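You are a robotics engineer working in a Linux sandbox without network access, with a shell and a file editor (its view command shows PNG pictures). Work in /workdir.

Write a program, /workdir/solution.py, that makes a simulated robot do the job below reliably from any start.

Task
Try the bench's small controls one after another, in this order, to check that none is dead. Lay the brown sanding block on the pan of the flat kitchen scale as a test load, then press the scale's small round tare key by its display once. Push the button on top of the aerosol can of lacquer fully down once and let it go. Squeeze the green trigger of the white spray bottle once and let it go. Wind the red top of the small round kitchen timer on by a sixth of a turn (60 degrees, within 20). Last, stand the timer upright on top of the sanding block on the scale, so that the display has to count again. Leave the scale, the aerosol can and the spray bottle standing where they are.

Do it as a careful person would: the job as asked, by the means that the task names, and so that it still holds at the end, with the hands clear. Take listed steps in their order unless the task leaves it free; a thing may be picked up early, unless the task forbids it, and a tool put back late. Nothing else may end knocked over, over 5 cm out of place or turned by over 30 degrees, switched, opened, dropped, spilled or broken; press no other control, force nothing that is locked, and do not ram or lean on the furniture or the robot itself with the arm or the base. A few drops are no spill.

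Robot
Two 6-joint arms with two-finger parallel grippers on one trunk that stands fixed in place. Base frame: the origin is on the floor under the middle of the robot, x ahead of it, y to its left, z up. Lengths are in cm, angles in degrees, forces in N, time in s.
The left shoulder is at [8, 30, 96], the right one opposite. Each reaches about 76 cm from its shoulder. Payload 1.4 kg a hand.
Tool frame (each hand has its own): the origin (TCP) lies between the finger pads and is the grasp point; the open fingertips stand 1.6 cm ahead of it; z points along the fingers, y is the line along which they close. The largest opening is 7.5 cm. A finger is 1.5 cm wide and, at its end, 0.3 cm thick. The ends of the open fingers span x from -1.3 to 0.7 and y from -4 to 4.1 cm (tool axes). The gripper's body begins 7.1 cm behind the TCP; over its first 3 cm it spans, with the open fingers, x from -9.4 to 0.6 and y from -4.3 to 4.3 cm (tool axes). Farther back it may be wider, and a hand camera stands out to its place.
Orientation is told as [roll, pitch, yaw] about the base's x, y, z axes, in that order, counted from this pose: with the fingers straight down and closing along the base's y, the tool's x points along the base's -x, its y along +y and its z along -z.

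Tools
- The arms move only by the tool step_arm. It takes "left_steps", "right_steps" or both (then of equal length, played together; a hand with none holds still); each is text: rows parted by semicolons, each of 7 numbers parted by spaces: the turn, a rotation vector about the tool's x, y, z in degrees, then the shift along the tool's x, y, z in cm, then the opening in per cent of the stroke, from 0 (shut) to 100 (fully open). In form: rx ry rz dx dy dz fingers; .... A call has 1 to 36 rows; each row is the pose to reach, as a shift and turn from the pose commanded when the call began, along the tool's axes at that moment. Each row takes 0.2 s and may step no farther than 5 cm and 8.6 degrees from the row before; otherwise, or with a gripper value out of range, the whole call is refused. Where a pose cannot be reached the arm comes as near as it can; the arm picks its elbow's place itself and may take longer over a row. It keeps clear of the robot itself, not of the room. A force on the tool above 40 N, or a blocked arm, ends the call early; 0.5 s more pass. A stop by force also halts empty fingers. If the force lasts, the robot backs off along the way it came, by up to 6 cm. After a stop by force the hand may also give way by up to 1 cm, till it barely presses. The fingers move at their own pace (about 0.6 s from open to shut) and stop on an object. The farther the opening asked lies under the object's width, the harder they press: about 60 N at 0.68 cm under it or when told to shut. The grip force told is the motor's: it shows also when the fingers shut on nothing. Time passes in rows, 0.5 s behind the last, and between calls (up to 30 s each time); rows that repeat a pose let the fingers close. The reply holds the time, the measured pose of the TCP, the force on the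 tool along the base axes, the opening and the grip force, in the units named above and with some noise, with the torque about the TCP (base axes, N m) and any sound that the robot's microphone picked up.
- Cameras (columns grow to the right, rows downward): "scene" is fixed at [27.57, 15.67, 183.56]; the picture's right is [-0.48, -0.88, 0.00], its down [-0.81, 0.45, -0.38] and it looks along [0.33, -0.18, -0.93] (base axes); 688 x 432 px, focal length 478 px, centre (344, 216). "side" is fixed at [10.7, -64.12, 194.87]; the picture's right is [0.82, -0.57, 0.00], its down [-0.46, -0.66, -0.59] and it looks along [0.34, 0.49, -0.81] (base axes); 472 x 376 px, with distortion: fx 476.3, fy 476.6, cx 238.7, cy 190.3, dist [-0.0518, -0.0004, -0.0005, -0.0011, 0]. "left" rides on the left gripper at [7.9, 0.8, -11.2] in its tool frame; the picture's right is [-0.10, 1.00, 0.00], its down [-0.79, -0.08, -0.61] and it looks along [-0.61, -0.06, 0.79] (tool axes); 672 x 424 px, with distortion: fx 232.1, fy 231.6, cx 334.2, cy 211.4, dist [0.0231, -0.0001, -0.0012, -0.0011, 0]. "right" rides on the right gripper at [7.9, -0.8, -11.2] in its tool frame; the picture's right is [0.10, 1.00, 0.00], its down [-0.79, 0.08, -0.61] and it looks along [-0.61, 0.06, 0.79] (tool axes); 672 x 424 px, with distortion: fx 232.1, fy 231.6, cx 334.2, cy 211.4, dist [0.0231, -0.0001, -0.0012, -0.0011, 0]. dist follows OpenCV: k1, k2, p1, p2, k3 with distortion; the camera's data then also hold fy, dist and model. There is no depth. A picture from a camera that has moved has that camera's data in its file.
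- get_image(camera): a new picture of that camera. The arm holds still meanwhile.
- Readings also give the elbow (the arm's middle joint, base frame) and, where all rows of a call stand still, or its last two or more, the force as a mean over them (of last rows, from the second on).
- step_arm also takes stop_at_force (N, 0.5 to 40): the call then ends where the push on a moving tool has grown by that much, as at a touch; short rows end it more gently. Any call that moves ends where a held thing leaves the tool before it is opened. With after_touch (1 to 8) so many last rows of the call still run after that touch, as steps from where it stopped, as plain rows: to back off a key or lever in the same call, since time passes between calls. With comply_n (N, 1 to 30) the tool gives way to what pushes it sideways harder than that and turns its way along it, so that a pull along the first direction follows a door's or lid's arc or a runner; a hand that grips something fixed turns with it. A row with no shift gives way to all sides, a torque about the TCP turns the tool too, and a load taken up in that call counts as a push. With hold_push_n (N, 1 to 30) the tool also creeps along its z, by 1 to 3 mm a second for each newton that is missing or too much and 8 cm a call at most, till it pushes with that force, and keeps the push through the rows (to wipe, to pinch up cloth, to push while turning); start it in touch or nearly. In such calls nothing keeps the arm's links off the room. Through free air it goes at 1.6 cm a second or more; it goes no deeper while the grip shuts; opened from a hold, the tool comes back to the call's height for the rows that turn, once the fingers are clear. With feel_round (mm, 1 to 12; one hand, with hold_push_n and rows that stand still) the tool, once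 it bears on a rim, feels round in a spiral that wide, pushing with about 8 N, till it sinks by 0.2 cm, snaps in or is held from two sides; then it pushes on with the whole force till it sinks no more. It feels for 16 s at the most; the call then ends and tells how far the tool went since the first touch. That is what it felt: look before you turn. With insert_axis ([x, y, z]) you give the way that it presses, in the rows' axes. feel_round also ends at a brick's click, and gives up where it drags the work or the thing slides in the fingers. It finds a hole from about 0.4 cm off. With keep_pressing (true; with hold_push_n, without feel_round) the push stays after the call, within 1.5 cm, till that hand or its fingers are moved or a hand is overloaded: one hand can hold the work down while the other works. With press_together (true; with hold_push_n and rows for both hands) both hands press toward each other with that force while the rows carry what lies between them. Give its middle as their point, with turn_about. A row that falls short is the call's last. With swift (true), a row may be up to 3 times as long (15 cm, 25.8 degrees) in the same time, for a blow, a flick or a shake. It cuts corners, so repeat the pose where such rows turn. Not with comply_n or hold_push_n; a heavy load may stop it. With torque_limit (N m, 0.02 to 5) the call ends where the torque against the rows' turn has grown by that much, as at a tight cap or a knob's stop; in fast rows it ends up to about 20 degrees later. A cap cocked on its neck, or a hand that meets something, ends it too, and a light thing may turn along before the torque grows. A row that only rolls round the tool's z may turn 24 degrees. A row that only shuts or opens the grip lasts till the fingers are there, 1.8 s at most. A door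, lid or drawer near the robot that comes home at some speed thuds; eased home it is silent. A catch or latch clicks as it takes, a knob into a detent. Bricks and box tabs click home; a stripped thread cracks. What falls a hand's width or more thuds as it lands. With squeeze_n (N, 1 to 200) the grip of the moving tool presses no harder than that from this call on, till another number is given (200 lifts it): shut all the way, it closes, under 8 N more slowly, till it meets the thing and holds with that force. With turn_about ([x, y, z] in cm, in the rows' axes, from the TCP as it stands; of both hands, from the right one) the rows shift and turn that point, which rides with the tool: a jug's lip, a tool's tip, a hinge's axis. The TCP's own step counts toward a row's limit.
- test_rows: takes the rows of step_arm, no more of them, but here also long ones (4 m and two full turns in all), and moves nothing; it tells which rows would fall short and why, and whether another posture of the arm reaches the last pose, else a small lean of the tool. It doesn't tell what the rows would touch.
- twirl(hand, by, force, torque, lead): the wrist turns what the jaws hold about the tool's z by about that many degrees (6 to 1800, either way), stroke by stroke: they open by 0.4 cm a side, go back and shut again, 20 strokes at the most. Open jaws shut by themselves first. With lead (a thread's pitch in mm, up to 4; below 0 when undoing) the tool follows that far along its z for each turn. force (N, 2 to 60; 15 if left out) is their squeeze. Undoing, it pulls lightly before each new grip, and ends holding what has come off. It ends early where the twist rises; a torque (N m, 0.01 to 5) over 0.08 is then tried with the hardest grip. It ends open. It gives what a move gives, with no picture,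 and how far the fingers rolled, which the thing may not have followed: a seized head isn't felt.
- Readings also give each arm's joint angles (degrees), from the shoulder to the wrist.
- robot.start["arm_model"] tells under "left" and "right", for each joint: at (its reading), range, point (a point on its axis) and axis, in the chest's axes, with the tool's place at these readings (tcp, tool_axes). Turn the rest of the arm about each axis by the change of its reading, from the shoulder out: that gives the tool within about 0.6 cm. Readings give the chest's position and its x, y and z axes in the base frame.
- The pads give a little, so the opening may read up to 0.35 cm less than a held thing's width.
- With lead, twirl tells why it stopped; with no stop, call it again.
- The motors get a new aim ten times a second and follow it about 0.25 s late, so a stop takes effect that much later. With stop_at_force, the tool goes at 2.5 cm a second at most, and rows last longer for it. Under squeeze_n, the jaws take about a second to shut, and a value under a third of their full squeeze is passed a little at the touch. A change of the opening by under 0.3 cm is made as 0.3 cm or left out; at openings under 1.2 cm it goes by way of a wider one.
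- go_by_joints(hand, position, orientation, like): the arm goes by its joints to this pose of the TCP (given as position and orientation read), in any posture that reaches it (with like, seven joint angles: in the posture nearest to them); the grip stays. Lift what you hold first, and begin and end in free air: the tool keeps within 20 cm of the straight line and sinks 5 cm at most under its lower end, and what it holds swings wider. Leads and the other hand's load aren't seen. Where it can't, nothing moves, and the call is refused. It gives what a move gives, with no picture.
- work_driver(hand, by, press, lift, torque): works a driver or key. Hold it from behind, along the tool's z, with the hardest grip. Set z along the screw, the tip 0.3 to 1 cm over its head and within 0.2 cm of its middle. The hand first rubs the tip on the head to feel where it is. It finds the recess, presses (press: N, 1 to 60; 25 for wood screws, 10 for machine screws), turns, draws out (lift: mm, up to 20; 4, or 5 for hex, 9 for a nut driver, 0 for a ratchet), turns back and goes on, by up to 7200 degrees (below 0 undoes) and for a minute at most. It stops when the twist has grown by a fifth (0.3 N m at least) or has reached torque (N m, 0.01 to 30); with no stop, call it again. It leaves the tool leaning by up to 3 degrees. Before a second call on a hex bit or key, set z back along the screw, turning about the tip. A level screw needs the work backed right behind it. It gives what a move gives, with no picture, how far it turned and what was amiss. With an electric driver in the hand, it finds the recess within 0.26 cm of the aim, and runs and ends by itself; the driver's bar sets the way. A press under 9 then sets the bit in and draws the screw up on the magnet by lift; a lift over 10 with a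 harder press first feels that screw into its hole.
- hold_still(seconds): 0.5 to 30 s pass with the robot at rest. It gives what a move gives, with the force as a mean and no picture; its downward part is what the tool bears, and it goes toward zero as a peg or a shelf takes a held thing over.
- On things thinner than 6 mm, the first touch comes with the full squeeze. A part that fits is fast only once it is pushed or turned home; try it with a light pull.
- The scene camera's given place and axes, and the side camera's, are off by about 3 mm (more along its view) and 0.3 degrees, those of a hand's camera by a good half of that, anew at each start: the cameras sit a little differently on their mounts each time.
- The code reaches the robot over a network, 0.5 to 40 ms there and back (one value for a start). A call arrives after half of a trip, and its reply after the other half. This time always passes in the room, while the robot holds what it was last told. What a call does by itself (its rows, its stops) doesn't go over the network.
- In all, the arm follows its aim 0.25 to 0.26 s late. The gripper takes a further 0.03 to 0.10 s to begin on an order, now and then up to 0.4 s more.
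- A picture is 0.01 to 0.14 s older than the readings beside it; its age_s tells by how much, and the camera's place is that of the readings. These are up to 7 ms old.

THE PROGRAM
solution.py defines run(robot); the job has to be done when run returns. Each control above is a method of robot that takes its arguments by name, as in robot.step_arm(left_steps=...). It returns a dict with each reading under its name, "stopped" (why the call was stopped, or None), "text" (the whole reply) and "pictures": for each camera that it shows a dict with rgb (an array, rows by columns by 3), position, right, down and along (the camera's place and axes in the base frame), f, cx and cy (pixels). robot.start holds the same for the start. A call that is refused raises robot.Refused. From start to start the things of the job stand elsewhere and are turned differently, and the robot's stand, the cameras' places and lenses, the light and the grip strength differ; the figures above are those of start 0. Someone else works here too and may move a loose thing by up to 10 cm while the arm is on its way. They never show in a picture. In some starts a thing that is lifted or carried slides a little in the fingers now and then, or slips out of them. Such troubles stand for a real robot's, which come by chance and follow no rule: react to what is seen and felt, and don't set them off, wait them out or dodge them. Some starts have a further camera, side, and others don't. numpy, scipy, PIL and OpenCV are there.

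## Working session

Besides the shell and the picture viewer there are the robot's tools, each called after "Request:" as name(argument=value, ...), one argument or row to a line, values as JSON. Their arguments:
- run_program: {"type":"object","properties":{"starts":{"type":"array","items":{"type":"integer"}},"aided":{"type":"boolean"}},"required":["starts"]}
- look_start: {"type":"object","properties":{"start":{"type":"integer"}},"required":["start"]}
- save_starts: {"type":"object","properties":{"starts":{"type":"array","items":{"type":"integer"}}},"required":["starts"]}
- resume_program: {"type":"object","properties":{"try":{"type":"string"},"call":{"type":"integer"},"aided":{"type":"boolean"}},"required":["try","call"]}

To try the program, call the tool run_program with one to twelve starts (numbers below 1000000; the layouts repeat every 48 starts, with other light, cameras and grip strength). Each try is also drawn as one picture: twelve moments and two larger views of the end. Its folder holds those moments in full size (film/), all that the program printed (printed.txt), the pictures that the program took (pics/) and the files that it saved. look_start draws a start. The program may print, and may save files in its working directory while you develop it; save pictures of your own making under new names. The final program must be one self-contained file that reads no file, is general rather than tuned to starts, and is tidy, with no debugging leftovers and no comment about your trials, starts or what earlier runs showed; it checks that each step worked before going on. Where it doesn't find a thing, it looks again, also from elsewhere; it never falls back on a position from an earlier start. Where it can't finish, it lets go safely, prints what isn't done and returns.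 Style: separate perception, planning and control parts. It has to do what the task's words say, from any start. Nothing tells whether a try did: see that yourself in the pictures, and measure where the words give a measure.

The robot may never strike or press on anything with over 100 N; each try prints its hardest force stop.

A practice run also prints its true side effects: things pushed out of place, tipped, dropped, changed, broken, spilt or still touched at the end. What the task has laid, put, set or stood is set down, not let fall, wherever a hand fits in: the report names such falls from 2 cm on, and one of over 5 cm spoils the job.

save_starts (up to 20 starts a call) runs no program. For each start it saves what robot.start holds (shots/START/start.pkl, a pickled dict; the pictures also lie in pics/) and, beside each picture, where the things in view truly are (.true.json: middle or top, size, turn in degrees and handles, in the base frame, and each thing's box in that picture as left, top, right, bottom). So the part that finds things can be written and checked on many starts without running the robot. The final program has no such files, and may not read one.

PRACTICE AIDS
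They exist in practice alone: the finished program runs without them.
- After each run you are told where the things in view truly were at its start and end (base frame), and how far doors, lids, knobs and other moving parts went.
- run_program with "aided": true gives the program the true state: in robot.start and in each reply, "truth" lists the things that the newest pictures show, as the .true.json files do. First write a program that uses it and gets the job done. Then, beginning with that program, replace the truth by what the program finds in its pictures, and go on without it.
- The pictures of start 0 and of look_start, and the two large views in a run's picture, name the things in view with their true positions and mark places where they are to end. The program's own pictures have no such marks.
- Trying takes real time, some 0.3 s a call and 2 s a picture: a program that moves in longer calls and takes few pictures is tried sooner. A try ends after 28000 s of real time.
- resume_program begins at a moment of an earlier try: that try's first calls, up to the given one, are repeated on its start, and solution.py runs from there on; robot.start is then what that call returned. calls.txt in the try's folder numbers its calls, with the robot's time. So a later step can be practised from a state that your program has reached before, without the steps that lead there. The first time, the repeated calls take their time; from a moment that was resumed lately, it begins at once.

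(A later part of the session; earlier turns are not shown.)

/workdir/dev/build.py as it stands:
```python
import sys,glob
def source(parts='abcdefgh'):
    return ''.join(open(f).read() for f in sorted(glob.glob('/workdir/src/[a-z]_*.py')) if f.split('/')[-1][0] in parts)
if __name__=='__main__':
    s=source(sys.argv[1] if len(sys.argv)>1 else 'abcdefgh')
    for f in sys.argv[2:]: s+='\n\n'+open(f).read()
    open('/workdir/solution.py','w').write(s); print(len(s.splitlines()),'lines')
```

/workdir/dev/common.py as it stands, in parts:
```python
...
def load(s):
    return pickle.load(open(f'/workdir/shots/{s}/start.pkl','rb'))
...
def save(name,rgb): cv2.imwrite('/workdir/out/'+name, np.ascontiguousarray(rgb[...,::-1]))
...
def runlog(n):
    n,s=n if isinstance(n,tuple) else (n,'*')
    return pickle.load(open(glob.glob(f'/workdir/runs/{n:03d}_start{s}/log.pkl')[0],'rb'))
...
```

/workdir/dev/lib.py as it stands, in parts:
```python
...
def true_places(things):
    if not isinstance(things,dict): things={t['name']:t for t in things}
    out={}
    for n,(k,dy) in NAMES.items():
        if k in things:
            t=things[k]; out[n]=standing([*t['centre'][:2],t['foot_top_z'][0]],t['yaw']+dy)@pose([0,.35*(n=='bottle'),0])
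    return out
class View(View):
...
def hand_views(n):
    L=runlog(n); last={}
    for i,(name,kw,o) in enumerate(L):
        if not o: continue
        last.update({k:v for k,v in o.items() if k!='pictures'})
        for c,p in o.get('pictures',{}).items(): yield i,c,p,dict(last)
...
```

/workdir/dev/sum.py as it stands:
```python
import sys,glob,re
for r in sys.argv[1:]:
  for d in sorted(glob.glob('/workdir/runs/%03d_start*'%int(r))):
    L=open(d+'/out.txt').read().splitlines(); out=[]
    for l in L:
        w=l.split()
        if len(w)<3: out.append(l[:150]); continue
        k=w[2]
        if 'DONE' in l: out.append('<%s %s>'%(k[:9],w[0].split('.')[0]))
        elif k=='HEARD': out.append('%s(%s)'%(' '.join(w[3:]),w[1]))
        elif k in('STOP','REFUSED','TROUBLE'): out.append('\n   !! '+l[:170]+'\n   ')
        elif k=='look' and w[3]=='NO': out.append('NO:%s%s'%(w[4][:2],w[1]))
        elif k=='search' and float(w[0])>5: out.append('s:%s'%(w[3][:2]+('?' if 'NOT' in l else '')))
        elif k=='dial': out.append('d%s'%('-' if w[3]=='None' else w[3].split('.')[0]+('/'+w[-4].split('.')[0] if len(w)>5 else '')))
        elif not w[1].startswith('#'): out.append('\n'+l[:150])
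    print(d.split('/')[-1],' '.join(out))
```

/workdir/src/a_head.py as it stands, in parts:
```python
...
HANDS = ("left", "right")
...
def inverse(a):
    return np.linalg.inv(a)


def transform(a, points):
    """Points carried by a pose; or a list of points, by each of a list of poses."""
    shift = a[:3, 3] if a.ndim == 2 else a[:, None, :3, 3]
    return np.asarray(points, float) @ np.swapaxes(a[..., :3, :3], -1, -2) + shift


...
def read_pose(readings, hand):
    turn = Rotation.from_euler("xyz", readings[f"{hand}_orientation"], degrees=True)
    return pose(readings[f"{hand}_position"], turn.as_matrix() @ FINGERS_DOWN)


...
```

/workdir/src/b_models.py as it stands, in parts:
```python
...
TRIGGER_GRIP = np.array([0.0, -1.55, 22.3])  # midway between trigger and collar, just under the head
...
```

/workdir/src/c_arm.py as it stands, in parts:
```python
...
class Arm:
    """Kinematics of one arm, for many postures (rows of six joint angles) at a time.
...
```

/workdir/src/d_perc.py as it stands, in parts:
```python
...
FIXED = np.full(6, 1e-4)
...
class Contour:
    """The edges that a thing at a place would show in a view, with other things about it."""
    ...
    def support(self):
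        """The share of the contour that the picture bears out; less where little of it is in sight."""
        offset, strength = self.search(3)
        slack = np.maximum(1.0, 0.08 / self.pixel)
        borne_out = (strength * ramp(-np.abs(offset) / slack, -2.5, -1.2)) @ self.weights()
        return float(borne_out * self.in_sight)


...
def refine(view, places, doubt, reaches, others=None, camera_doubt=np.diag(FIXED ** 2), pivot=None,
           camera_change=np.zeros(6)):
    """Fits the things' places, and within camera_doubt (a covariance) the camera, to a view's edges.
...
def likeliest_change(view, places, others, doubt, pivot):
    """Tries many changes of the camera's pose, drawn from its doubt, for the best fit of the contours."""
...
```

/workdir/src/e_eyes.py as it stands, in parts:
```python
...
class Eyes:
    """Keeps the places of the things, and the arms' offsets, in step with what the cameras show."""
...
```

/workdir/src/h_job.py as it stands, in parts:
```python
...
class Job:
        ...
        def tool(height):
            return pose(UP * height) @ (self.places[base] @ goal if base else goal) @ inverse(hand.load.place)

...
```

Request:
run_program(
  starts=[0,1,2,7],
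  aided=true,
)

```text
start 0: the program ran to its end; ended at 420 s after 251 calls; force stops 0; side effects: none; picture: runs/022_start0/film.png
truly, at the start (base frame, cm): sanding block middle [57.6, 15.8, 81.5], turned 18.0 degrees; kitchen scale pan top [61.8, 0.0, 81.8], turned -90.0 degrees; kitchen scale tare button middle [51.4, -5.5, 81.9], slid to -0.0 (shut 0.0, open 0.2); lacquer spray button middle [70.0, -18.0, 99.2], slid to -0.0 (shut 0.0, open 0.3); spray bottle trigger middle [55.0, -29.9, 102.5], turned to -0.0 degrees (shut 0.0, open 20.0); dial middle [65.3, 30.0, 84.8], turned to 0.0 degrees (shut 0.0, open 355.0); kitchen timer middle [65.3, 30.0, 81.7], turned -104.0 degrees; rubber stamp middle [53.0, 25.0, 83.9], turned -90.0 degrees; spray bottle middle [55.0, -26.3, 93.5], turned 90.0 degrees; kitchen scale middle [60.0, 0.0, 80.9], turned -90.0 degrees; middle table drawer middle [66.1, 50.0, 70.1], slid to 0.0 (shut 0.0, open 32.0); lacquer spray can middle [70.0, -18.0, 89.0], turned -90.0 degrees; right table drawer middle [66.1, -0.5, 70.1], slid to 0.0 (shut 0.0, open 32.0)
truly, at the end (base frame, cm): sanding block middle [62.7, -0.1, 83.3], turned -10.0 degrees; kitchen scale pan top [61.8, 0.0, 81.8], turned -90.0 degrees; kitchen scale tare button middle [51.4, -5.5, 81.9], slid to -0.0 (shut 0.0, open 0.2); lacquer spray button middle [70.0, -18.0, 99.2], slid to -0.0 (shut 0.0, open 0.3); spray bottle trigger middle [54.2, -29.2, 102.5], turned to -0.0 degrees (shut 0.0, open 20.0); dial middle [65.3, 30.0, 84.8], turned to 0.0 degrees (shut 0.0, open 355.0); kitchen timer middle [65.3, 30.0, 81.7], turned -104.0 degrees; spray bottle middle [55.2, -25.7, 93.5], turned 74.0 degrees; rubber stamp middle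 [53.0, 25.0, 83.9], turned -90.0 degrees
truly, parts that move: kitchen scale tare button slides from 0 (shut) to 2 (open) mm: -0 at the start, -0 to 2 on the way, -0 at the end; lacquer spray button slides from 0 (shut) to 3 (open) mm: -0 at the start, -0 to -0 on the way, -0 at the end; spray bottle trigger turns from 0 (shut) to 20 (open) degrees: -0 at the start, -0 to -0 on the way, -0 at the end; dial turns from 0 (shut) to 355 (open) degrees: 0 at the start, 0 to 0 on the way, 0 at the end; middle table drawer slides from 0 (shut) to 320 (open) mm: 0 at the start, 0 to 0 on the way, 0 at the end; right table drawer slides from 0 (shut) to 320 (open) mm: 0 at the start, 0 to 0 on the way, 0 at the end
Stopped, as cannot get the fingers to the bottle. Not done: squeeze the trigger; wind the timer; stand the timer on the block.

start 1: the program ran to its end; ended at 216 s after 103 calls; force stops 0; side effects: none; picture: runs/022_start1/film.png
truly, at the start (base frame, cm): sanding block middle [44.2, 20.7, 81.5], turned -6.0 degrees; kitchen scale pan top [56.8, 5.0, 81.8], turned -90.0 degrees; kitchen scale tare button middle [46.4, -0.5, 81.9], slid to -0.0 (shut 0.0, open 0.2); lacquer spray button middle [65.0, -13.0, 99.2], slid to -0.0 (shut 0.0, open 0.3); spray bottle trigger middle [50.0, -24.9, 102.5], turned to -0.0 degrees (shut 0.0, open 20.0); dial middle [72.2, 23.0, 84.8], turned to 0.0 degrees (shut 0.0, open 355.0); kitchen timer middle [72.2, 23.0, 81.7], turned 24.0 degrees; rubber stamp middle [48.0, 30.0, 83.9], turned -90.0 degrees; spray bottle middle [50.0, -21.3, 93.5], turned 90.0 degrees; kitchen scale middle [55.0, 5.0, 80.9], turned -90.0 degrees; right table drawer middle [61.1, 4.5, 70.1], slid to 0.0 (shut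 0.0, open 32.0); middle table drawer middle [61.1, 55.0, 70.1], slid to 0.0 (shut 0.0, open 32.0); lacquer spray can middle [65.0, -13.0, 89.0], turned -90.0 degrees
truly, at the end (base frame, cm): sanding block middle [56.9, 4.7, 83.3], turned -10.0 degrees; kitchen scale pan top [56.8, 5.0, 81.8], turned -90.0 degrees; kitchen scale tare button middle [46.4, -0.5, 81.9], slid to -0.0 (shut 0.0, open 0.2); lacquer spray button middle [65.0, -13.0, 99.2], slid to -0.0 (shut 0.0, open 0.3); spray bottle trigger middle [49.8, -25.1, 102.5], turned to -0.0 degrees (shut 0.0, open 20.0); dial middle [72.0, 24.2, 84.8], turned to 0.9 degrees (shut 0.0, open 355.0); kitchen timer middle [72.0, 24.2, 81.7], turned -56.0 degrees; rubber stamp middle [48.0, 30.0, 83.9], turned -90.0 degrees; kitchen scale middle [55.0, 5.0, 80.9], turned -90.0 degrees; right table drawer middle [61.1, 4.5, 70.1], slid to 0.0 (shut 0.0, open 32.0); spray bottle middle [49.9, -21.4, 93.5], turned 89.0 degrees; half-painted plaque middle [98.7, 44.1, 82.8], turned -68.0 degrees; scrap pine board middle [99.9, 44.9, 80.9], turned -68.0 degrees; drying batten middle [100.0, 2.0, 80.9], turned -88.0 degrees; middle table drawer middle [61.1, 55.0, 70.1], slid to 0.0 (shut 0.0, open 32.0); lacquer spray can middle [65.0, -13.0, 89.0], turned -90.0 degrees
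truly, parts that move: kitchen scale tare button slides from 0 (shut) to 2 (open) mm: -0 at the start, -0 to 2 on the way, -0 at the end; lacquer spray button slides from 0 (shut) to 3 (open) mm: -0 at the start, -0 to -0 on the way, -0 at the end; spray bottle trigger turns from 0 (shut) to 20 (open) degrees: -0 at the start, -0 to 20 on the way, -0 at the end; dial turns from 0 (shut) to 355 (open) degrees: 0 at the start, 0 to 2.2 on the way, 0.9 at the end; right table drawer slides from 0 (shut) to 320 (open) mm: 0 at the start, 0 to 0 on the way, 0 at the end; middle table drawer slides from 0 (shut) to 320 (open) mm: 0 at the start, 0 to 0 on the way, 0 at the end
Stopped, as there is no free way. Not done: wind the timer; stand the timer on the block.

start 2: the program ran to its end; ended at 225 s after 107 calls; force stops 0; side effects: none; picture: runs/022_start2/film.png
truly, at the start (base frame, cm): sanding block middle [40.5, 20.4, 81.5], turned 0.0 degrees; kitchen scale pan top [51.8, 5.0, 81.8], turned -90.0 degrees; kitchen scale tare button middle [41.4, -0.5, 81.9], slid to -0.0 (shut 0.0, open 0.2); lacquer spray button middle [60.0, -13.0, 99.2], slid to -0.0 (shut 0.0, open 0.3); spray bottle trigger middle [45.0, -24.9, 102.5], turned to -0.0 degrees (shut 0.0, open 20.0); dial middle [54.7, 29.4, 84.8], turned to 0.0 degrees (shut 0.0, open 355.0); kitchen timer middle [54.7, 29.4, 81.7], turned -49.0 degrees; rubber stamp middle [43.0, 30.0, 83.9], turned -90.0 degrees; spray bottle middle [45.0, -21.3, 93.5], turned 90.0 degrees; lacquer spray can middle [60.0, -13.0, 89.0], turned -90.0 degrees; kitchen scale middle [50.0, 5.0, 80.9], turned -90.0 degrees; right table drawer middle [56.1, 4.5, 70.1], slid to 0.0 (shut 0.0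, open 32.0); middle table drawer middle [56.1, 55.0, 70.1], slid to 0.0 (shut 0.0, open 32.0)
truly, at the end (base frame, cm): sanding block middle [52.2, 5.1, 83.3], turned 0.0 degrees; kitchen scale pan top [51.8, 5.0, 81.8], turned -90.0 degrees; kitchen scale tare button middle [41.4, -0.5, 81.9], slid to -0.0 (shut 0.0, open 0.2); lacquer spray button middle [60.0, -13.0, 99.2], slid to -0.0 (shut 0.0, open 0.3); spray bottle trigger middle [44.7, -24.8, 102.5], turned to -0.0 degrees (shut 0.0, open 20.0); dial middle [52.4, 5.4, 89.6], turned to 64.5 degrees (shut 0.0, open 355.0); kitchen timer middle [52.4, 5.4, 86.5], turned -51.0 degrees; spray bottle middle [44.9, -21.2, 93.5], turned 86.0 degrees; rubber stamp middle [43.0, 30.0, 83.9], turned -90.0 degrees; lacquer spray can middle [60.0, -13.0, 89.0], turned -90.0 degrees; kitchen scale middle [50.0, 5.0, 80.9], turned -90.0 degrees
truly, parts that move: kitchen scale tare button slides from 0 (shut) to 2 (open) mm: -0 at the start, -0 to 2 on the way, -0 at the end; lacquer spray button slides from 0 (shut) to 3 (open) mm: -0 at the start, -0 to -0 on the way, -0 at the end; spray bottle trigger turns from 0 (shut) to 20 (open) degrees: -0 at the start, -0 to 20 on the way, -0 at the end; dial turns from 0 (shut) to 355 (open) degrees: 0 at the start, 0 to 67.4 on the way, 64.5 at the end; right table drawer slides from 0 (shut) to 320 (open) mm: 0 at the start, 0 to 0 on the way, 0 at the end; middle table drawer slides from 0 (shut) to 320 (open) mm: 0 at the start, 0 to 0 on the way, 0 at the end
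All steps are done. The dial was read at 68 degrees.

start 7: the program ran to its end; ended at 285 s after 147 calls; force stops 0; side effects: none; picture: runs/022_start7/film.png
truly, at the start (base frame, cm): sanding block middle [53.0, 19.0, 81.5], turned -90.0 degrees; kitchen scale pan top [61.8, 5.0, 81.8], turned -90.0 degrees; kitchen scale tare button middle [51.4, -0.5, 81.9], slid to -0.0 (shut 0.0, open 0.2); lacquer spray button middle [70.0, -13.0, 99.2], slid to -0.0 (shut 0.0, open 0.3); spray bottle trigger middle [55.0, -24.9, 102.5], turned to -0.0 degrees (shut 0.0, open 20.0); dial middle [70.0, 21.1, 84.8], turned to 0.0 degrees (shut 0.0, open 355.0); kitchen timer middle [70.0, 21.1, 81.7], turned 94.0 degrees; rubber stamp middle [53.0, 30.0, 83.9], turned -90.0 degrees; spray bottle middle [55.0, -21.3, 93.5], turned 90.0 degrees; kitchen scale middle [60.0, 5.0, 80.9], turned -90.0 degrees; lacquer spray can middle [70.0, -13.0, 89.0], turned -90.0 degrees; right table drawer middle [66.1, 4.5, 70.1], slid to 0.0 (shut 0.0, open 32.0); middle table drawer middle [66.1, 55.0, 70.1], slid to 0.0 (shut 0.0, open 32.0)
truly, at the end (base frame, cm): sanding block middle [55.1, 5.9, 83.3], turned -11.0 degrees; kitchen scale pan top [61.8, 5.0, 81.8], turned -90.0 degrees; kitchen scale tare button middle [51.4, -0.5, 81.9], slid to -0.0 (shut 0.0, open 0.2); lacquer spray button middle [70.0, -13.0, 99.2], slid to -0.0 (shut 0.0, open 0.3); spray bottle trigger middle [54.7, -25.1, 102.5], turned to -0.0 degrees (shut 0.0, open 20.0); dial middle [69.8, 20.9, 84.8], turned to 1.1 degrees (shut 0.0, open 355.0); kitchen timer middle [69.8, 20.9, 81.7], turned -27.0 degrees; kitchen scale middle [60.0, 5.0, 80.9], turned -90.0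 degrees; rubber stamp middle [53.0, 30.0, 83.9], turned -90.0 degrees; right table drawer middle [66.1, 4.5, 70.1], slid to 0.0 (shut 0.0, open 32.0); spray bottle middle [55.0, -21.5, 93.5], turned 86.0 degrees; lacquer spray can middle [70.0, -13.0, 89.0], turned -90.0 degrees; middle table drawer middle [66.1, 55.0, 70.1], slid to 0.0 (shut 0.0, open 32.0); drying batten middle [105.0, 2.0, 80.9], turned -88.0 degrees; half-painted plaque middle [103.7, 44.1, 82.8], turned -68.0 degrees; scrap pine board middle [104.9, 44.9, 80.9], turned -68.0 degrees
truly, parts that move: kitchen scale tare button slides from 0 (shut) to 2 (open) mm: -0 at the start, -0 to 2 on the way, -0 at the end; lacquer spray button slides from 0 (shut) to 3 (open) mm: -0 at the start, -0 to -0 on the way, -0 at the end; spray bottle trigger turns from 0 (shut) to 20 (open) degrees: -0 at the start, -0 to 20 on the way, -0 at the end; dial turns from 0 (shut) to 355 (open) degrees: 0 at the start, 0 to 5.2 on the way, 1.1 at the end; right table drawer slides from 0 (shut) to 320 (open) mm: 0 at the start, 0 to 0 on the way, 0 at the end; middle table drawer slides from 0 (shut) to 320 (open) mm: 0 at the start, 0 to 0 on the way, 0 at the end
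Stopped, as there is no free way. Not done: wind the timer; stand the timer on the block.
```

```bash
cd /workdir; python3 dev/sum.py 22 | cut -c1-330; sed -n '/push_can/,$p' runs/022_start0/out.txt | cut -c1-110 | head -24; echo; grep -n -A14 'view left' runs/022_start7/out.txt | grep -e 'look' -e follow -e 'load' | cut -c1-150 | sed -n '2,34p'
```

```text
022_start0 <lay_block 51> click(#42) <press_tar 81> click(#48) <push_can 98> s:bo NO:bo#71 
   !! 156.5 #84 TROUBLE Failure('cannot get the fingers to the bottle') bl[62.7, -0.1, 83.3]|-10,0 ti[65.3, 30.0, 81.7]|-104,0 0.0 -0.0 -0.0 -0.0
    
   !! 219.2 #127 TROUBLE Failure('cannot get the fingers to the bottle') bl[62.7, -0.1, 83.3]|-10,0 ti[65.3, 30.0, 81.7]|-104,0 0.0 -0.0 -0.0 -0.0
    s:bo NO:bo#160 
   !! 283.1 #170 TROUBLE Failure('cannot get the fingers to the bottle') bl[62.7, -0.1, 83.3]|-10,0 ti[65.3, 30.0, 81.7]|-104,0 0.0 -0.0 -0.0 -0.0
    s:bo NO:bo#188 s:bo NO:bo#195 s:bo NO:bo#200 
   !! 355.5 #213 TROUBLE Failure('cannot get the fingers to the bottle') bl[62.7, -0.1, 83.3]|-10,0 ti[65.3, 30.0, 81.7]|-104,0 0.0 -0.0 -0.0 -0.0
    s:bo NO:bo#225 
   !! 415.7 #250 TROUBLE Failure('cannot get the fingers to the bottle') bl[62.7, -0.1, 83.3]|-10,0 ti[65.3, 30.0, 81.7]|-104,0 0.0 -0.0 -0.0 -0.0
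   
022_start1 <lay_block 48> click(#36) <press_tar 74> click(#45) <push_can 105> click(#55) <squeeze_t 133> d- d- d- d- d2/0 
   !! 212.9 #101 STOP stopped in row 4 (left hand): the arm was blocked; the commanded pose is now the measured one
    
   !! 213.6 #102 TROUBLE Failure('the left arm was stopped (stopped in row 4 (left hand): the arm was blocked; the commanded pose is now the measured one)') bl[56.9, 4.7, 83.3]
    
   !! 215.8 #103 TROUBLE Failure('there is no free way') bl[56.9, 4.7, 83.3]|-10,0 ti[72.0, 24.2, 81.7]|-56,0 0.9 -0.0 -0.0 -0.0
    
   !! 215.8 #103 TROUBLE Failure('there is no free way') bl[56.9, 4.7, 83.3]|-10,0 ti[72.0, 24.2, 81.7]|-56,0 0.9 -0.0 -0.0 -0.0
    
   !! 215.8 #103 TROUBLE Failure('there is no free way') bl[56.9, 4.7, 83.3]|-10,0 ti[72.0, 24.2, 81.7]|-56,0 0.9 -0.0 -0.0 -0.0
    
   !! 215.8 #103 TROUBLE Failure('there is no free way') bl[56.9, 4.7, 83.3]|-10,0 ti[72.0, 24.2, 81.7]|-56,0 0.9 -0.0 -0.0 -0.0
   
022_start2 <lay_block 51> click(#40) <press_tar 79> click(#48) <push_can 109> click(#60) <squeeze_t 135> d0/0 d- d32/32 d8/67 <wind_time 190> <stand_tim 222>
022_start7 <lay_block 79> s:bl NO:sc#51 click(#57) <press_tar 117> click(#63) <push_can 135> click(#75) <squeeze_t 161> d- d- d- d- d- d- d- d- d3/1 
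   !! 282.8 #145 STOP stopped in row 4 (left hand): the arm was blocked; the commanded pose is now the measured one
    
   !! 283.5 #146 TROUBLE Failure('the left arm was stopped (stopped in row 4 (left hand): the arm was blocked; the commanded pose is now the measured one)') bl[55.1, 5.9, 83.3]
    
   !! 285.4 #147 TROUBLE Failure('there is no free way') bl[55.1, 5.9, 83.3]|-11,0 ti[69.8, 20.9, 81.7]|-27,0 1.1 -0.0 -0.0 -0.0
    
   !! 285.4 #147 TROUBLE Failure('there is no free way') bl[55.1, 5.9, 83.3]|-11,0 ti[69.8, 20.9, 81.7]|-27,0 1.1 -0.0 -0.0 -0.0
    
   !! 285.4 #147 TROUBLE Failure('there is no free way') bl[55.1, 5.9, 83.3]|-11,0 ti[69.8, 20.9, 81.7]|-27,0 1.1 -0.0 -0.0 -0.0
    
   !! 285.4 #147 TROUBLE Failure('there is no free way') bl[55.1, 5.9, 83.3]|-11,0 ti[69.8, 20.9, 81.7]|-27,0 1.1 -0.0 -0.0 -0.0
   
 98.9 #49 push_can ========== DONE
105.2 #50 follow r 3 (47.5,-27.5,99.3 az-1 t88) lag [ 0.1 -0.1 -0.2 -0.1  0.3 -0.3]
107.5 #51 set_fingers (7.5,) 7.49 T bl[62.7, -0.1, 83.3]|-10,0 ti[65.3, 30.0, 81.7]|-104,0 0.0 -0.0 -0.0 -0.0
107.5 #52 view right ca0.55 bo0.72 d=[-0.1 -0.  -0.1 -0.1  0.1  0.1]
107.5 #52 look ok bo(55.2,-26.0,80.0|-2)  T bl[62.7, -0.1, 83.3]|-10,0 ti[65.3, 30.0, 81.7]|-104,0 0.0 -0.0 -0
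111.9 #53 follow r 2 (54.7,-27.6,100.1 az-2 t88) lag [-0.1 -0.  -0.2  0.2  0.2  0. ]
111.9 #53 settle [-0.08 -0.04 -0.17  0.15  0.23  0.05]
111.9 #54 view right bo0.68 d=[-0.2  0.  -0.3 -0.2  0.3  0. ]
111.9 #54 look ok bo(55.6,-26.1,80.0|0)  T bl[62.7, -0.1, 83.3]|-10,0 ti[65.3, 30.0, 81.7]|-104,0 0.0 -0.0 -0.
114.7 #56 settle [-0.02 -0.   -0.31 -0.09  0.59  0.2 ]
114.7 #57 view right bo0.68 d=[-0.2  0.  -0.2 -0.   0.1 -0. ]
114.7 #57 look ok bo(55.9,-26.2,80.0|0)  T bl[62.7, -0.1, 83.3]|-10,0 ti[65.3, 30.0, 81.7]|-104,0 0.0 -0.0 -0.
120.2 #61 settle [-0.02 -0.07 -0.34 -0.15  0.6   0.03]
120.2 #62 view right bo0.61 d=[-0.1  0.  -0.  -0.4 -0.1 -0. ]
120.2 #62 look ok bo(56.2,-26.2,80.0|2)  T bl[62.7, -0.1, 83.3]|-10,0 ti[65.3, 30.0, 81.7]|-104,0 0.0 -0.0 -0.
124.1 #63 follow r 1 (47.7,-27.3,99.3 az-2 t88) lag [-0.1 -0.1  0.1  0.2 -0.3  0.2]
125.9 #64 follow r 1 (48.8,-28.1,99.3 az2 t88) lag [ 0.1 -0.  -0.1  0.1 -0.2 -0.2]
125.9 #64 set_fingers (7.5,) 7.49 T bl[62.7, -0.1, 83.3]|-10,0 ti[65.3, 30.0, 81.7]|-104,0 0.0 -0.0 -0.0 -0.0
125.9 #65 view right bo0.65 d=[ 0.3 -0.   0.1  0.5  0.2 -0.1]
125.9 #65 look ok bo(55.6,-26.1,80.0|-1)  T bl[62.7, -0.1, 83.3]|-10,0 ti[65.3, 30.0, 81.7]|-104,0 0.0 -0.0 -0
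130.6 #66 follow r 2 (55.1,-27.6,100.1 az-1 t88) lag [-0.1  0.  -0.3 -0.3  0.6 -0.2]
130.6 #66 settle [-0.06  0.02 -0.27 -0.27  0.64 -0.17]
130.6 #67 view right bo0.68 d=[-0.2 -0.   0.1 -0.1 -0.2 -0.3]
130.6 #67 look ok bo(56.1,-26.1,80.0|0)  T bl[62.7, -0.1, 83.3]|-10,0 ti[65.3, 30.0, 81.7]|-104,0 0.0 -0.0 -0.

14- 12.4 #8 follow l 1 (32.0,36.0,108.0 az-22 t43) lag [-0.2 -0.1 -0.2 -0.1  0.8  0. ]
19- 17.9 #12 follow r 1 (32.0,-36.0,108.0 az22 t43) lag [-0.1  0.   0.3 -0.5 -0.3  0. ]
25- 25.9 #17 follow l 1 (53.6,20.1,89.2 az-90 t15) lag [ 0.   0.1  0.1 -0.  -0.2  0. ]
28- 25.9 #18 look ok bl(53.3,19.1,80.0|90)  T bl[53.0, 19.0, 81.5]|-90,0 ti[70.0, 21.1, 81.7]|94,0 0.0 -0.0 -0.0 -0.0
29- 30.0 #19 follow l 2 (53.3,19.1,82.3 az-89 t14) lag [-0.   0.  -0.1  0.2 -0.2 -0. ]
32- 30.0 #20 look ok bl(53.2,19.1,80.0|90)  T bl[53.0, 19.0, 81.5]|-90,0 ti[70.0, 21.1, 81.7]|94,0 0.0 -0.0 -0.0 -0.0
34- 34.5 #22 follow l 1 (53.1,19.1,84.5 az-90 t14) lag [-0.1  0.1 -0.2  0.3  0.4  0.1]
35- 41.7 #23 follow l 2 (53.5,18.7,84.1 az0 t14) lag [-0.  -0.  -0.2 -0.1  0.1 -0.1]
37: 41.7 #24 view left sc0.93 ti0.66 ca0.82 st0.90 bl0.44 d=[-0.  -0.  -0.2 -0.6  0.5 -0.4] load bl(53.5,19.0,81.6|179)
38- 41.7 #24 look ok   T bl[53.2, 18.5, 83.2]|-1,1 ti[70.0, 21.1, 81.7]|94,0 0.0 -0.0 -0.0 -0.0
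39- 45.1 #25 follow l 2 (53.5,18.7,81.7 az0 t14) lag [ 0.  -0.1  0.2  0.1 -0.  -0.1]
41- 50.4 #27 follow l 1 (52.5,18.7,88.5 az0 t14) lag [-0.1  0.  -0.2  0.1  0.2  0. ]
43- 50.4 #28 look ok bl(53.7,18.8,80.0|179)  T bl[53.3, 18.7, 81.5]|0,0 ti[70.0, 21.1, 81.7]|94,0 0.0 -0.0 -0.0 -0.0
44- 53.3 #29 follow l 1 (51.1,18.8,89.3 az0 t39) lag [-0.1  0.  -0.1  0.   0.3 -0.1]
47- 53.3 #30 look ok bl(53.8,18.7,80.0|179)  T bl[53.3, 18.7, 81.5]|0,0 ti[70.0, 21.1, 81.7]|94,0 0.0 -0.0 -0.0 -0.0
48- 57.7 #31 follow l 2 (53.8,18.7,83.3 az0 t39) lag [ 0.1 -0.1  0.1  0.1 -0.  -0.2]
51- 57.7 #32 look ok bl(53.8,18.8,80.0|179)  T bl[53.3, 18.7, 81.5]|0,0 ti[70.0, 21.1, 81.7]|94,0 0.0 -0.0 -0.0 -0.0
54- 59.5 #34 look ok bl(53.8,18.7,80.0|179)  T bl[53.3, 18.7, 81.5]|0,0 ti[70.0, 21.1, 81.7]|94,0 0.0 -0.0 -0.0 -0.0
56- 64.4 #36 follow l 1 (53.8,18.7,85.3 az0 t40) lag [ 0.1 -0.   0.  -0.5 -0.1  0.1]
57- 69.4 #37 follow l 2 (62.5,5.3,87.1 az-9 t40) lag [ 0.1 -0.1  0.3 -0.2 -0.3  0.2]
59: 70.7 #39 view left sc0.94 ti0.85 ca0.73 bl0.86 d=[0.1 0.5 0.1 0.5 0.2 0.3] load bl(62.5,5.8,83.8|171)
60- 70.7 #39 look ok sc(60.4,5.2,80.0|0)  T bl[62.4, 5.5, 85.2]|-9,0 ti[70.0, 21.1, 81.7]|94,0 0.0 -0.0 -0.0 -0.0
61- 74.3 #40 follow l 2 (62.3,5.2,84.7 az-10 t40) lag [ 0.2 -0.1  0.4 -0.1 -0.7 -0.2]
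63- 79.6 #42 follow l 1 (59.8,5.6,90.9 az-10 t40) lag [-0.2  0.1 -0.6  0.3  0.8  0.2]
65- 79.6 #43 look ok bl(62.5,5.1,81.8|169)  T bl[62.3, 4.9, 83.3]|-11,0 ti[70.0, 21.1, 81.7]|94,0 0.0 -0.0 -0.0 -0.0
67- 85.9 #44 follow l 1 (32.0,36.0,108.0 az-22 t43) lag [-0.1 -0.1  0.1  0.2 -0.2  0.1]
68- 91.8 #45 follow r 1 (49.8,-0.3,90.2 az0 t24) lag [-0.1 -0.   0.1  0.1 -0.   0.1]
71- 95.8 #47 look ok sc(60.2,5.2,80.0|0)  T bl[62.3, 4.9, 83.3]|-11,0 ti[70.0, 21.1, 81.7]|94,0 0.0 -0.0 -0.0 -0.0
72- 99.9 #48 follow r 2 (51.3,-0.3,84.5 az0 t24) lag [-0.1 -0.1 -0.1  0.   0.1  0.2]
78- 99.9 #51 look NO sc(60.3,5.2,80.0|0)  T bl[55.1, 5.9, 83.3]|-11,0 ti[70.0, 21.1, 81.7]|94,0 0.0 -0.0 -0.0 -0.0
124-172.1 #80 look ok ti(70.2,21.3,80.0|0)  T bl[55.1, 5.9, 83.3]|-11,0 ti[70.0, 21.1, 81.7]|94,0 0.0 -0.0 -0.0 -0.0
125-176.0 #81 follow l 2 (70.2,21.3,85.7 az24 t55) lag [ 0.  -0.1  0.3 -0.  -0.3  0.2]
128-176.0 #82 look ok ti(70.3,21.6,80.0|0)  T bl[55.1, 5.9, 83.3]|-11,0 ti[70.0, 21.1, 81.7]|94,0 0.0 -0.0 -0.0 -0.0
```

```bash
cd /workdir/dev; export OMP_NUM_THREADS=1; cat > /tmp/v1.py <<'E'
import sys; sys.path.insert(0,'/workdir/dev')
from lib import *
L=runlog((22,'0'))
ims=[]
for i in range(50,64):
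    o=L[i][2]; t=[t for t in o.get('truth',[]) if t['name']=='spray bottle']
    if t: print(i,t[0]['centre'],t[0]['yaw'],t[0]['tilt'],o.get('right_ft_force'))
print(t, [t for t in o['truth'] if 'trigger' in t['name']])
for i in (54,62):
    o=L[i][2]; p=o['pictures']['right']; v=View(p)
    ims.append(cv2.resize(p['rgb'][120:290,250:425],None,fx=4,fy=4,interpolation=cv2.INTER_CUBIC)[::-1,::-1])
save('z.png',np.hstack(ims))
E
python3 /tmp/v1.py | cut -c1-700; for s in 1 2 7; do sed -n '/push_can/,/squeeze_trigger/p' ../runs/022_start$s/out.txt | grep -e follow -e look -e 'view right' | cut -c1-90; done
```

```text
50 [55.0, -26.3, 93.5] 90.0 0 [-4.9, 0.9, 1.0]
51 [55.0, -26.3, 93.5] 90.0 0 [-2.8, -0.8, 2.2]
52 [55.0, -26.3, 93.5] 90.0 0 None
53 [55.4, -26.2, 93.5] 90.0 2 [-3.8, 0.2, 0.2]
54 [55.4, -26.2, 93.5] 90.0 2 None
55 [55.7, -26.3, 93.6] 90.0 3 [-4.7, 0.7, 0.1]
56 [55.7, -26.3, 93.6] 90.0 3 [-4.4, 0.7, 0.3]
57 [55.7, -26.3, 93.6] 90.0 3 None
58 [56.0, -26.3, 93.6] 89.0 4 [-2.0, 0.5, -2.1]
59 [56.0, -26.3, 93.6] 89.0 4 [-1.5, 0.4, -3.7]
60 [56.0, -26.4, 93.6] 89.0 4 [2.1, 0.6, -2.7]
61 [56.0, -26.3, 93.6] 89.0 4 [0.2, 0.0, -3.8]
62 [56.0, -26.3, 93.6] 89.0 4 None
63 [55.0, -26.2, 93.5] 89.0 0 [3.1, -0.1, -1.9]
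[{'name': 'spray bottle', 'centre': [55.0, -26.2, 93.5], 'size': [11.1, 5.8, 27.0], 'yaw': 89.0, 'tilt': 0, 'foot_top_z': [80.0, 107.0]}] [{'name': 'spray bottle trigger', 'centre': [55.0, -29.9, 102.5], 'handles': [[54.9, -30.6, 102.0]], 'moves': 'turns', 'axis': [1.0, -0.01, 0.0], 'pivot': [55.0, -29.5, 104.8], 'now': -0.0, 'shut_open': [0.0, 20.0]}]
112.6 #47 follow l 1 (32.0,36.0,108.0 az-22 t43) lag [ 0.1  0.1 -0.2 -0.3  0.5  0.1]
116.5 #48 follow r 1 (42.5,-22.3,99.3 az0 t88) lag [-0.1 -0.  -0.4 -0.3  0.8 -0. ]
118.9 #50 view right ti0.88 ca0.57 bo0.74 d=[-0.2  0.3 -0.6  1.2  1.1  0.4]
118.9 #50 look ok bo(49.7,-20.6,80.0|0)  T bl[56.9, 4.7, 83.3]|-10,0 ti[72.2, 23.0, 81.7]|
123.4 #51 follow r 2 (49.2,-22.2,100.1 az0 t88) lag [-0.  -0.  -0.2 -0.1  0.2 -0. ]
123.4 #52 view right bo0.66 d=[-0.1  0.1  0.  -0.3 -0.1  0.3]
123.4 #52 look ok bo(49.9,-20.8,80.0|0)  T bl[56.9, 4.7, 83.3]|-10,0 ti[72.2, 23.0, 81.7]|
124.9 #54 view right bo0.69 d=[-0.   0.  -0.1 -0.1  0.1  0.1]
124.9 #54 look ok bo(50.0,-20.8,80.0|0)  T bl[56.9, 4.7, 83.3]|-10,0 ti[72.2, 23.0, 81.7]|
133.5 #57 follow r 1 (42.5,-22.3,99.3 az0 t88) lag [-0.3 -0.1 -0.4  0.2  0.4 -0.1]
115.9 #50 follow l 3 (37.3,-22.4,99.3 az-1 t88) lag [ 0.  -0.1  0.1 -0.1  0.   0.1]
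118.2 #52 look ok bo(44.7,-21.0,80.0|-1)  T bl[52.2, 5.1, 83.3]|0,0 ti[54.7, 29.4, 81.7]|-
122.6 #53 follow l 2 (44.2,-22.6,100.1 az-1 t88) lag [-0.2  0.  -0.1  0.3  0.  -0. ]
124.0 #55 look ok bo(44.9,-21.1,80.0|0)  T bl[52.2, 5.1, 83.3]|0,0 ti[54.7, 29.4, 81.7]|-4
125.7 #57 look ok bo(45.0,-21.1,80.0|1)  T bl[52.2, 5.1, 83.3]|0,0 ti[54.7, 29.4, 81.7]|-4
127.2 #59 look ok bo(45.0,-21.1,80.0|2)  T bl[52.2, 5.1, 83.3]|0,0 ti[54.7, 29.4, 81.7]|-4
135.6 #62 follow l 1 (37.6,-23.0,99.3 az2 t88) lag [-0.  -0.  -0.6  0.7 -0.1 -0.2]
141.2 #65 follow r 3 (47.8,-22.3,99.3 az0 t88) lag [-0.  -0.  -0.3 -0.   0.4  0. ]
143.5 #67 view right ca0.50 bo0.67 d=[-0.2 -0.  -0.2 -0.2  0.2  0.1]
143.5 #67 look ok bo(55.5,-20.7,80.0|-1)  T bl[55.1, 5.9, 83.3]|-11,0 ti[70.0, 21.1, 81.7]
147.8 #68 follow r 2 (55.0,-22.3,100.1 az-1 t88) lag [ 0.  -0.  -0.1 -0.1  0.3  0.1]
147.8 #69 view right bo0.61 d=[-0.3  0.  -0.3 -0.3  0.4  0.1]
147.8 #69 look ok bo(55.8,-20.8,80.0|0)  T bl[55.1, 5.9, 83.3]|-11,0 ti[70.0, 21.1, 81.7]|
153.2 #74 view right bo0.46 d=[ 0.  0.  0. -0.  0. -0.]
153.2 #74 look ok bo(55.8,-20.8,80.0|0)  T bl[55.1, 5.9, 83.3]|-11,0 ti[70.0, 21.1, 81.7]|
161.8 #77 follow r 1 (48.4,-22.4,99.3 az0 t88) lag [-0.1  0.  -0.1  0.4  0.3 -0.1]
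```

View /workdir/out/z.png

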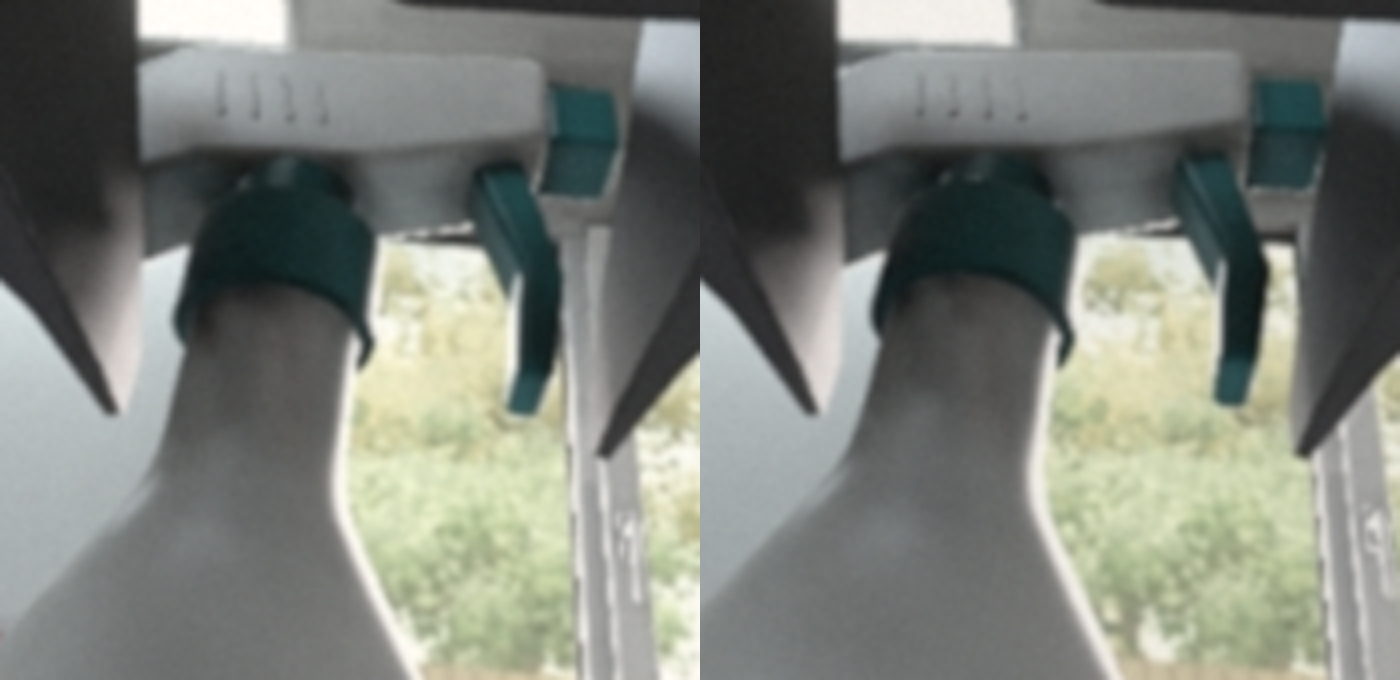

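```bash
cd /workdir/dev; export OMP_NUM_THREADS=1; cat > t6.py <<'E'
from lib import *
class R: pass
for run in sys.argv[1:]:
  n,s=run.split(':'); L=runlog((int(n),s)); r=R(); r.start=L[0][2]; E=Eyes(r,{}); cnt=0
  for i,c,p,o in hand_views((int(n),s)):
    if c not in HANDS or i==0: continue
    T={t['name']:t for t in o['truth']}
    if 'spray bottle' not in T or o[c+'_opening']<7: continue
    P=true_places(T)['bottle']; tool=read_pose(o,c)
    if np.linalg.norm(tool[:3,3]-transform(P,TRIGGER_GRIP))>4.5: continue
    v=View(p,tool@E.mounts[c]); d=np.diag([1.,1,1,4,4,4])**2; piv=tool[:3,3]
    ch=likeliest_change(v,{'bottle':P},{},d,piv); refine(v,{'bottle':P},FIXED,(10,8,5,3,3),{},d,piv,ch)
    W=inverse(P)@v.camera@inverse(E.mounts[c]); t=T['spray bottle']
    print(run,i,'tilt',t['tilt'],t['centre'],'tcp',W[:3,3],'z',W[:3,2],'sup %.2f'%Contour(v,'bottle',P).support()); cnt+=1
    if cnt>2: break
E
python3 t6.py 20:0 21:0 22:0 22:1 22:2 22:7; python3 - <<'E'
from lib import *
print(Arm(load(0),'right').limits)
E
```

```text
20:0 74 tilt 3 [55.8, -26.3, 93.6] tcp [-1.91 -1.32 20.05] z [ 1.   -0.01 -0.05] sup 0.66
20:0 89 tilt 3 [55.7, -26.2, 93.6] tcp [-1.74 -1.38 20.07] z [ 1.    0.04 -0.06] sup 0.66
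20:0 100 tilt 4 [55.9, -26.2, 93.6] tcp [-1.84 -1.39 20.43] z [ 1.    0.06 -0.05] sup 0.69
21:0 57 tilt 1 [55.3, -26.2, 93.5] tcp [-1.04 -1.51 19.58] z [ 1.   -0.02 -0.02] sup 0.64
21:0 62 tilt 2 [55.6, -26.3, 93.6] tcp [-0.83 -1.51 19.61] z [ 1.    0.   -0.02] sup 0.69
22:0 54 tilt 2 [55.4, -26.2, 93.5] tcp [-1.1  -1.45 19.69] z [ 1.   -0.02 -0.02] sup 0.66
22:0 57 tilt 3 [55.7, -26.3, 93.6] tcp [-0.78 -1.71 19.59] z [ 0.98  0.17 -0.05] sup 0.52
22:0 62 tilt 4 [56.0, -26.3, 93.6] tcp [-0.55 -1.45 19.92] z [1.   0.01 0.01] sup 0.70
22:1 52 tilt 0 [50.0, -21.3, 93.5] tcp [-0.91 -1.29 19.8 ] z [ 1.    0.04 -0.02] sup 0.70
22:1 54 tilt 0 [50.0, -21.2, 93.5] tcp [-0.62 -1.5  19.67] z [ 1.    0.05 -0.02] sup 0.68
22:2 55 tilt 1 [45.3, -21.2, 93.5] tcp [-0.89 -1.59 19.75] z [ 1.   -0.01 -0.01] sup 0.73
22:2 57 tilt 2 [45.4, -21.3, 93.5] tcp [-0.65 -1.59 19.79] z [1.   0.03 0.01] sup 0.73
22:2 59 tilt 2 [45.5, -21.3, 93.6] tcp [-0.48 -1.59 19.88] z [1.   0.05 0.01] sup 0.72
22:7 69 tilt 1 [55.3, -21.2, 93.5] tcp [-1.13 -1.47 19.52] z [ 1.    0.02 -0.02] sup 0.64
22:7 74 tilt 2 [55.6, -21.3, 93.6] tcp [-0.9  -1.51 19.55] z [ 1.    0.04 -0.  ] sup 0.64
[[-148.  173.]
 [ -88.  118.]
 [   2.  175.]
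 [ -88.   88.]
 [   2.  178.]
 [-118.  118.]]
```

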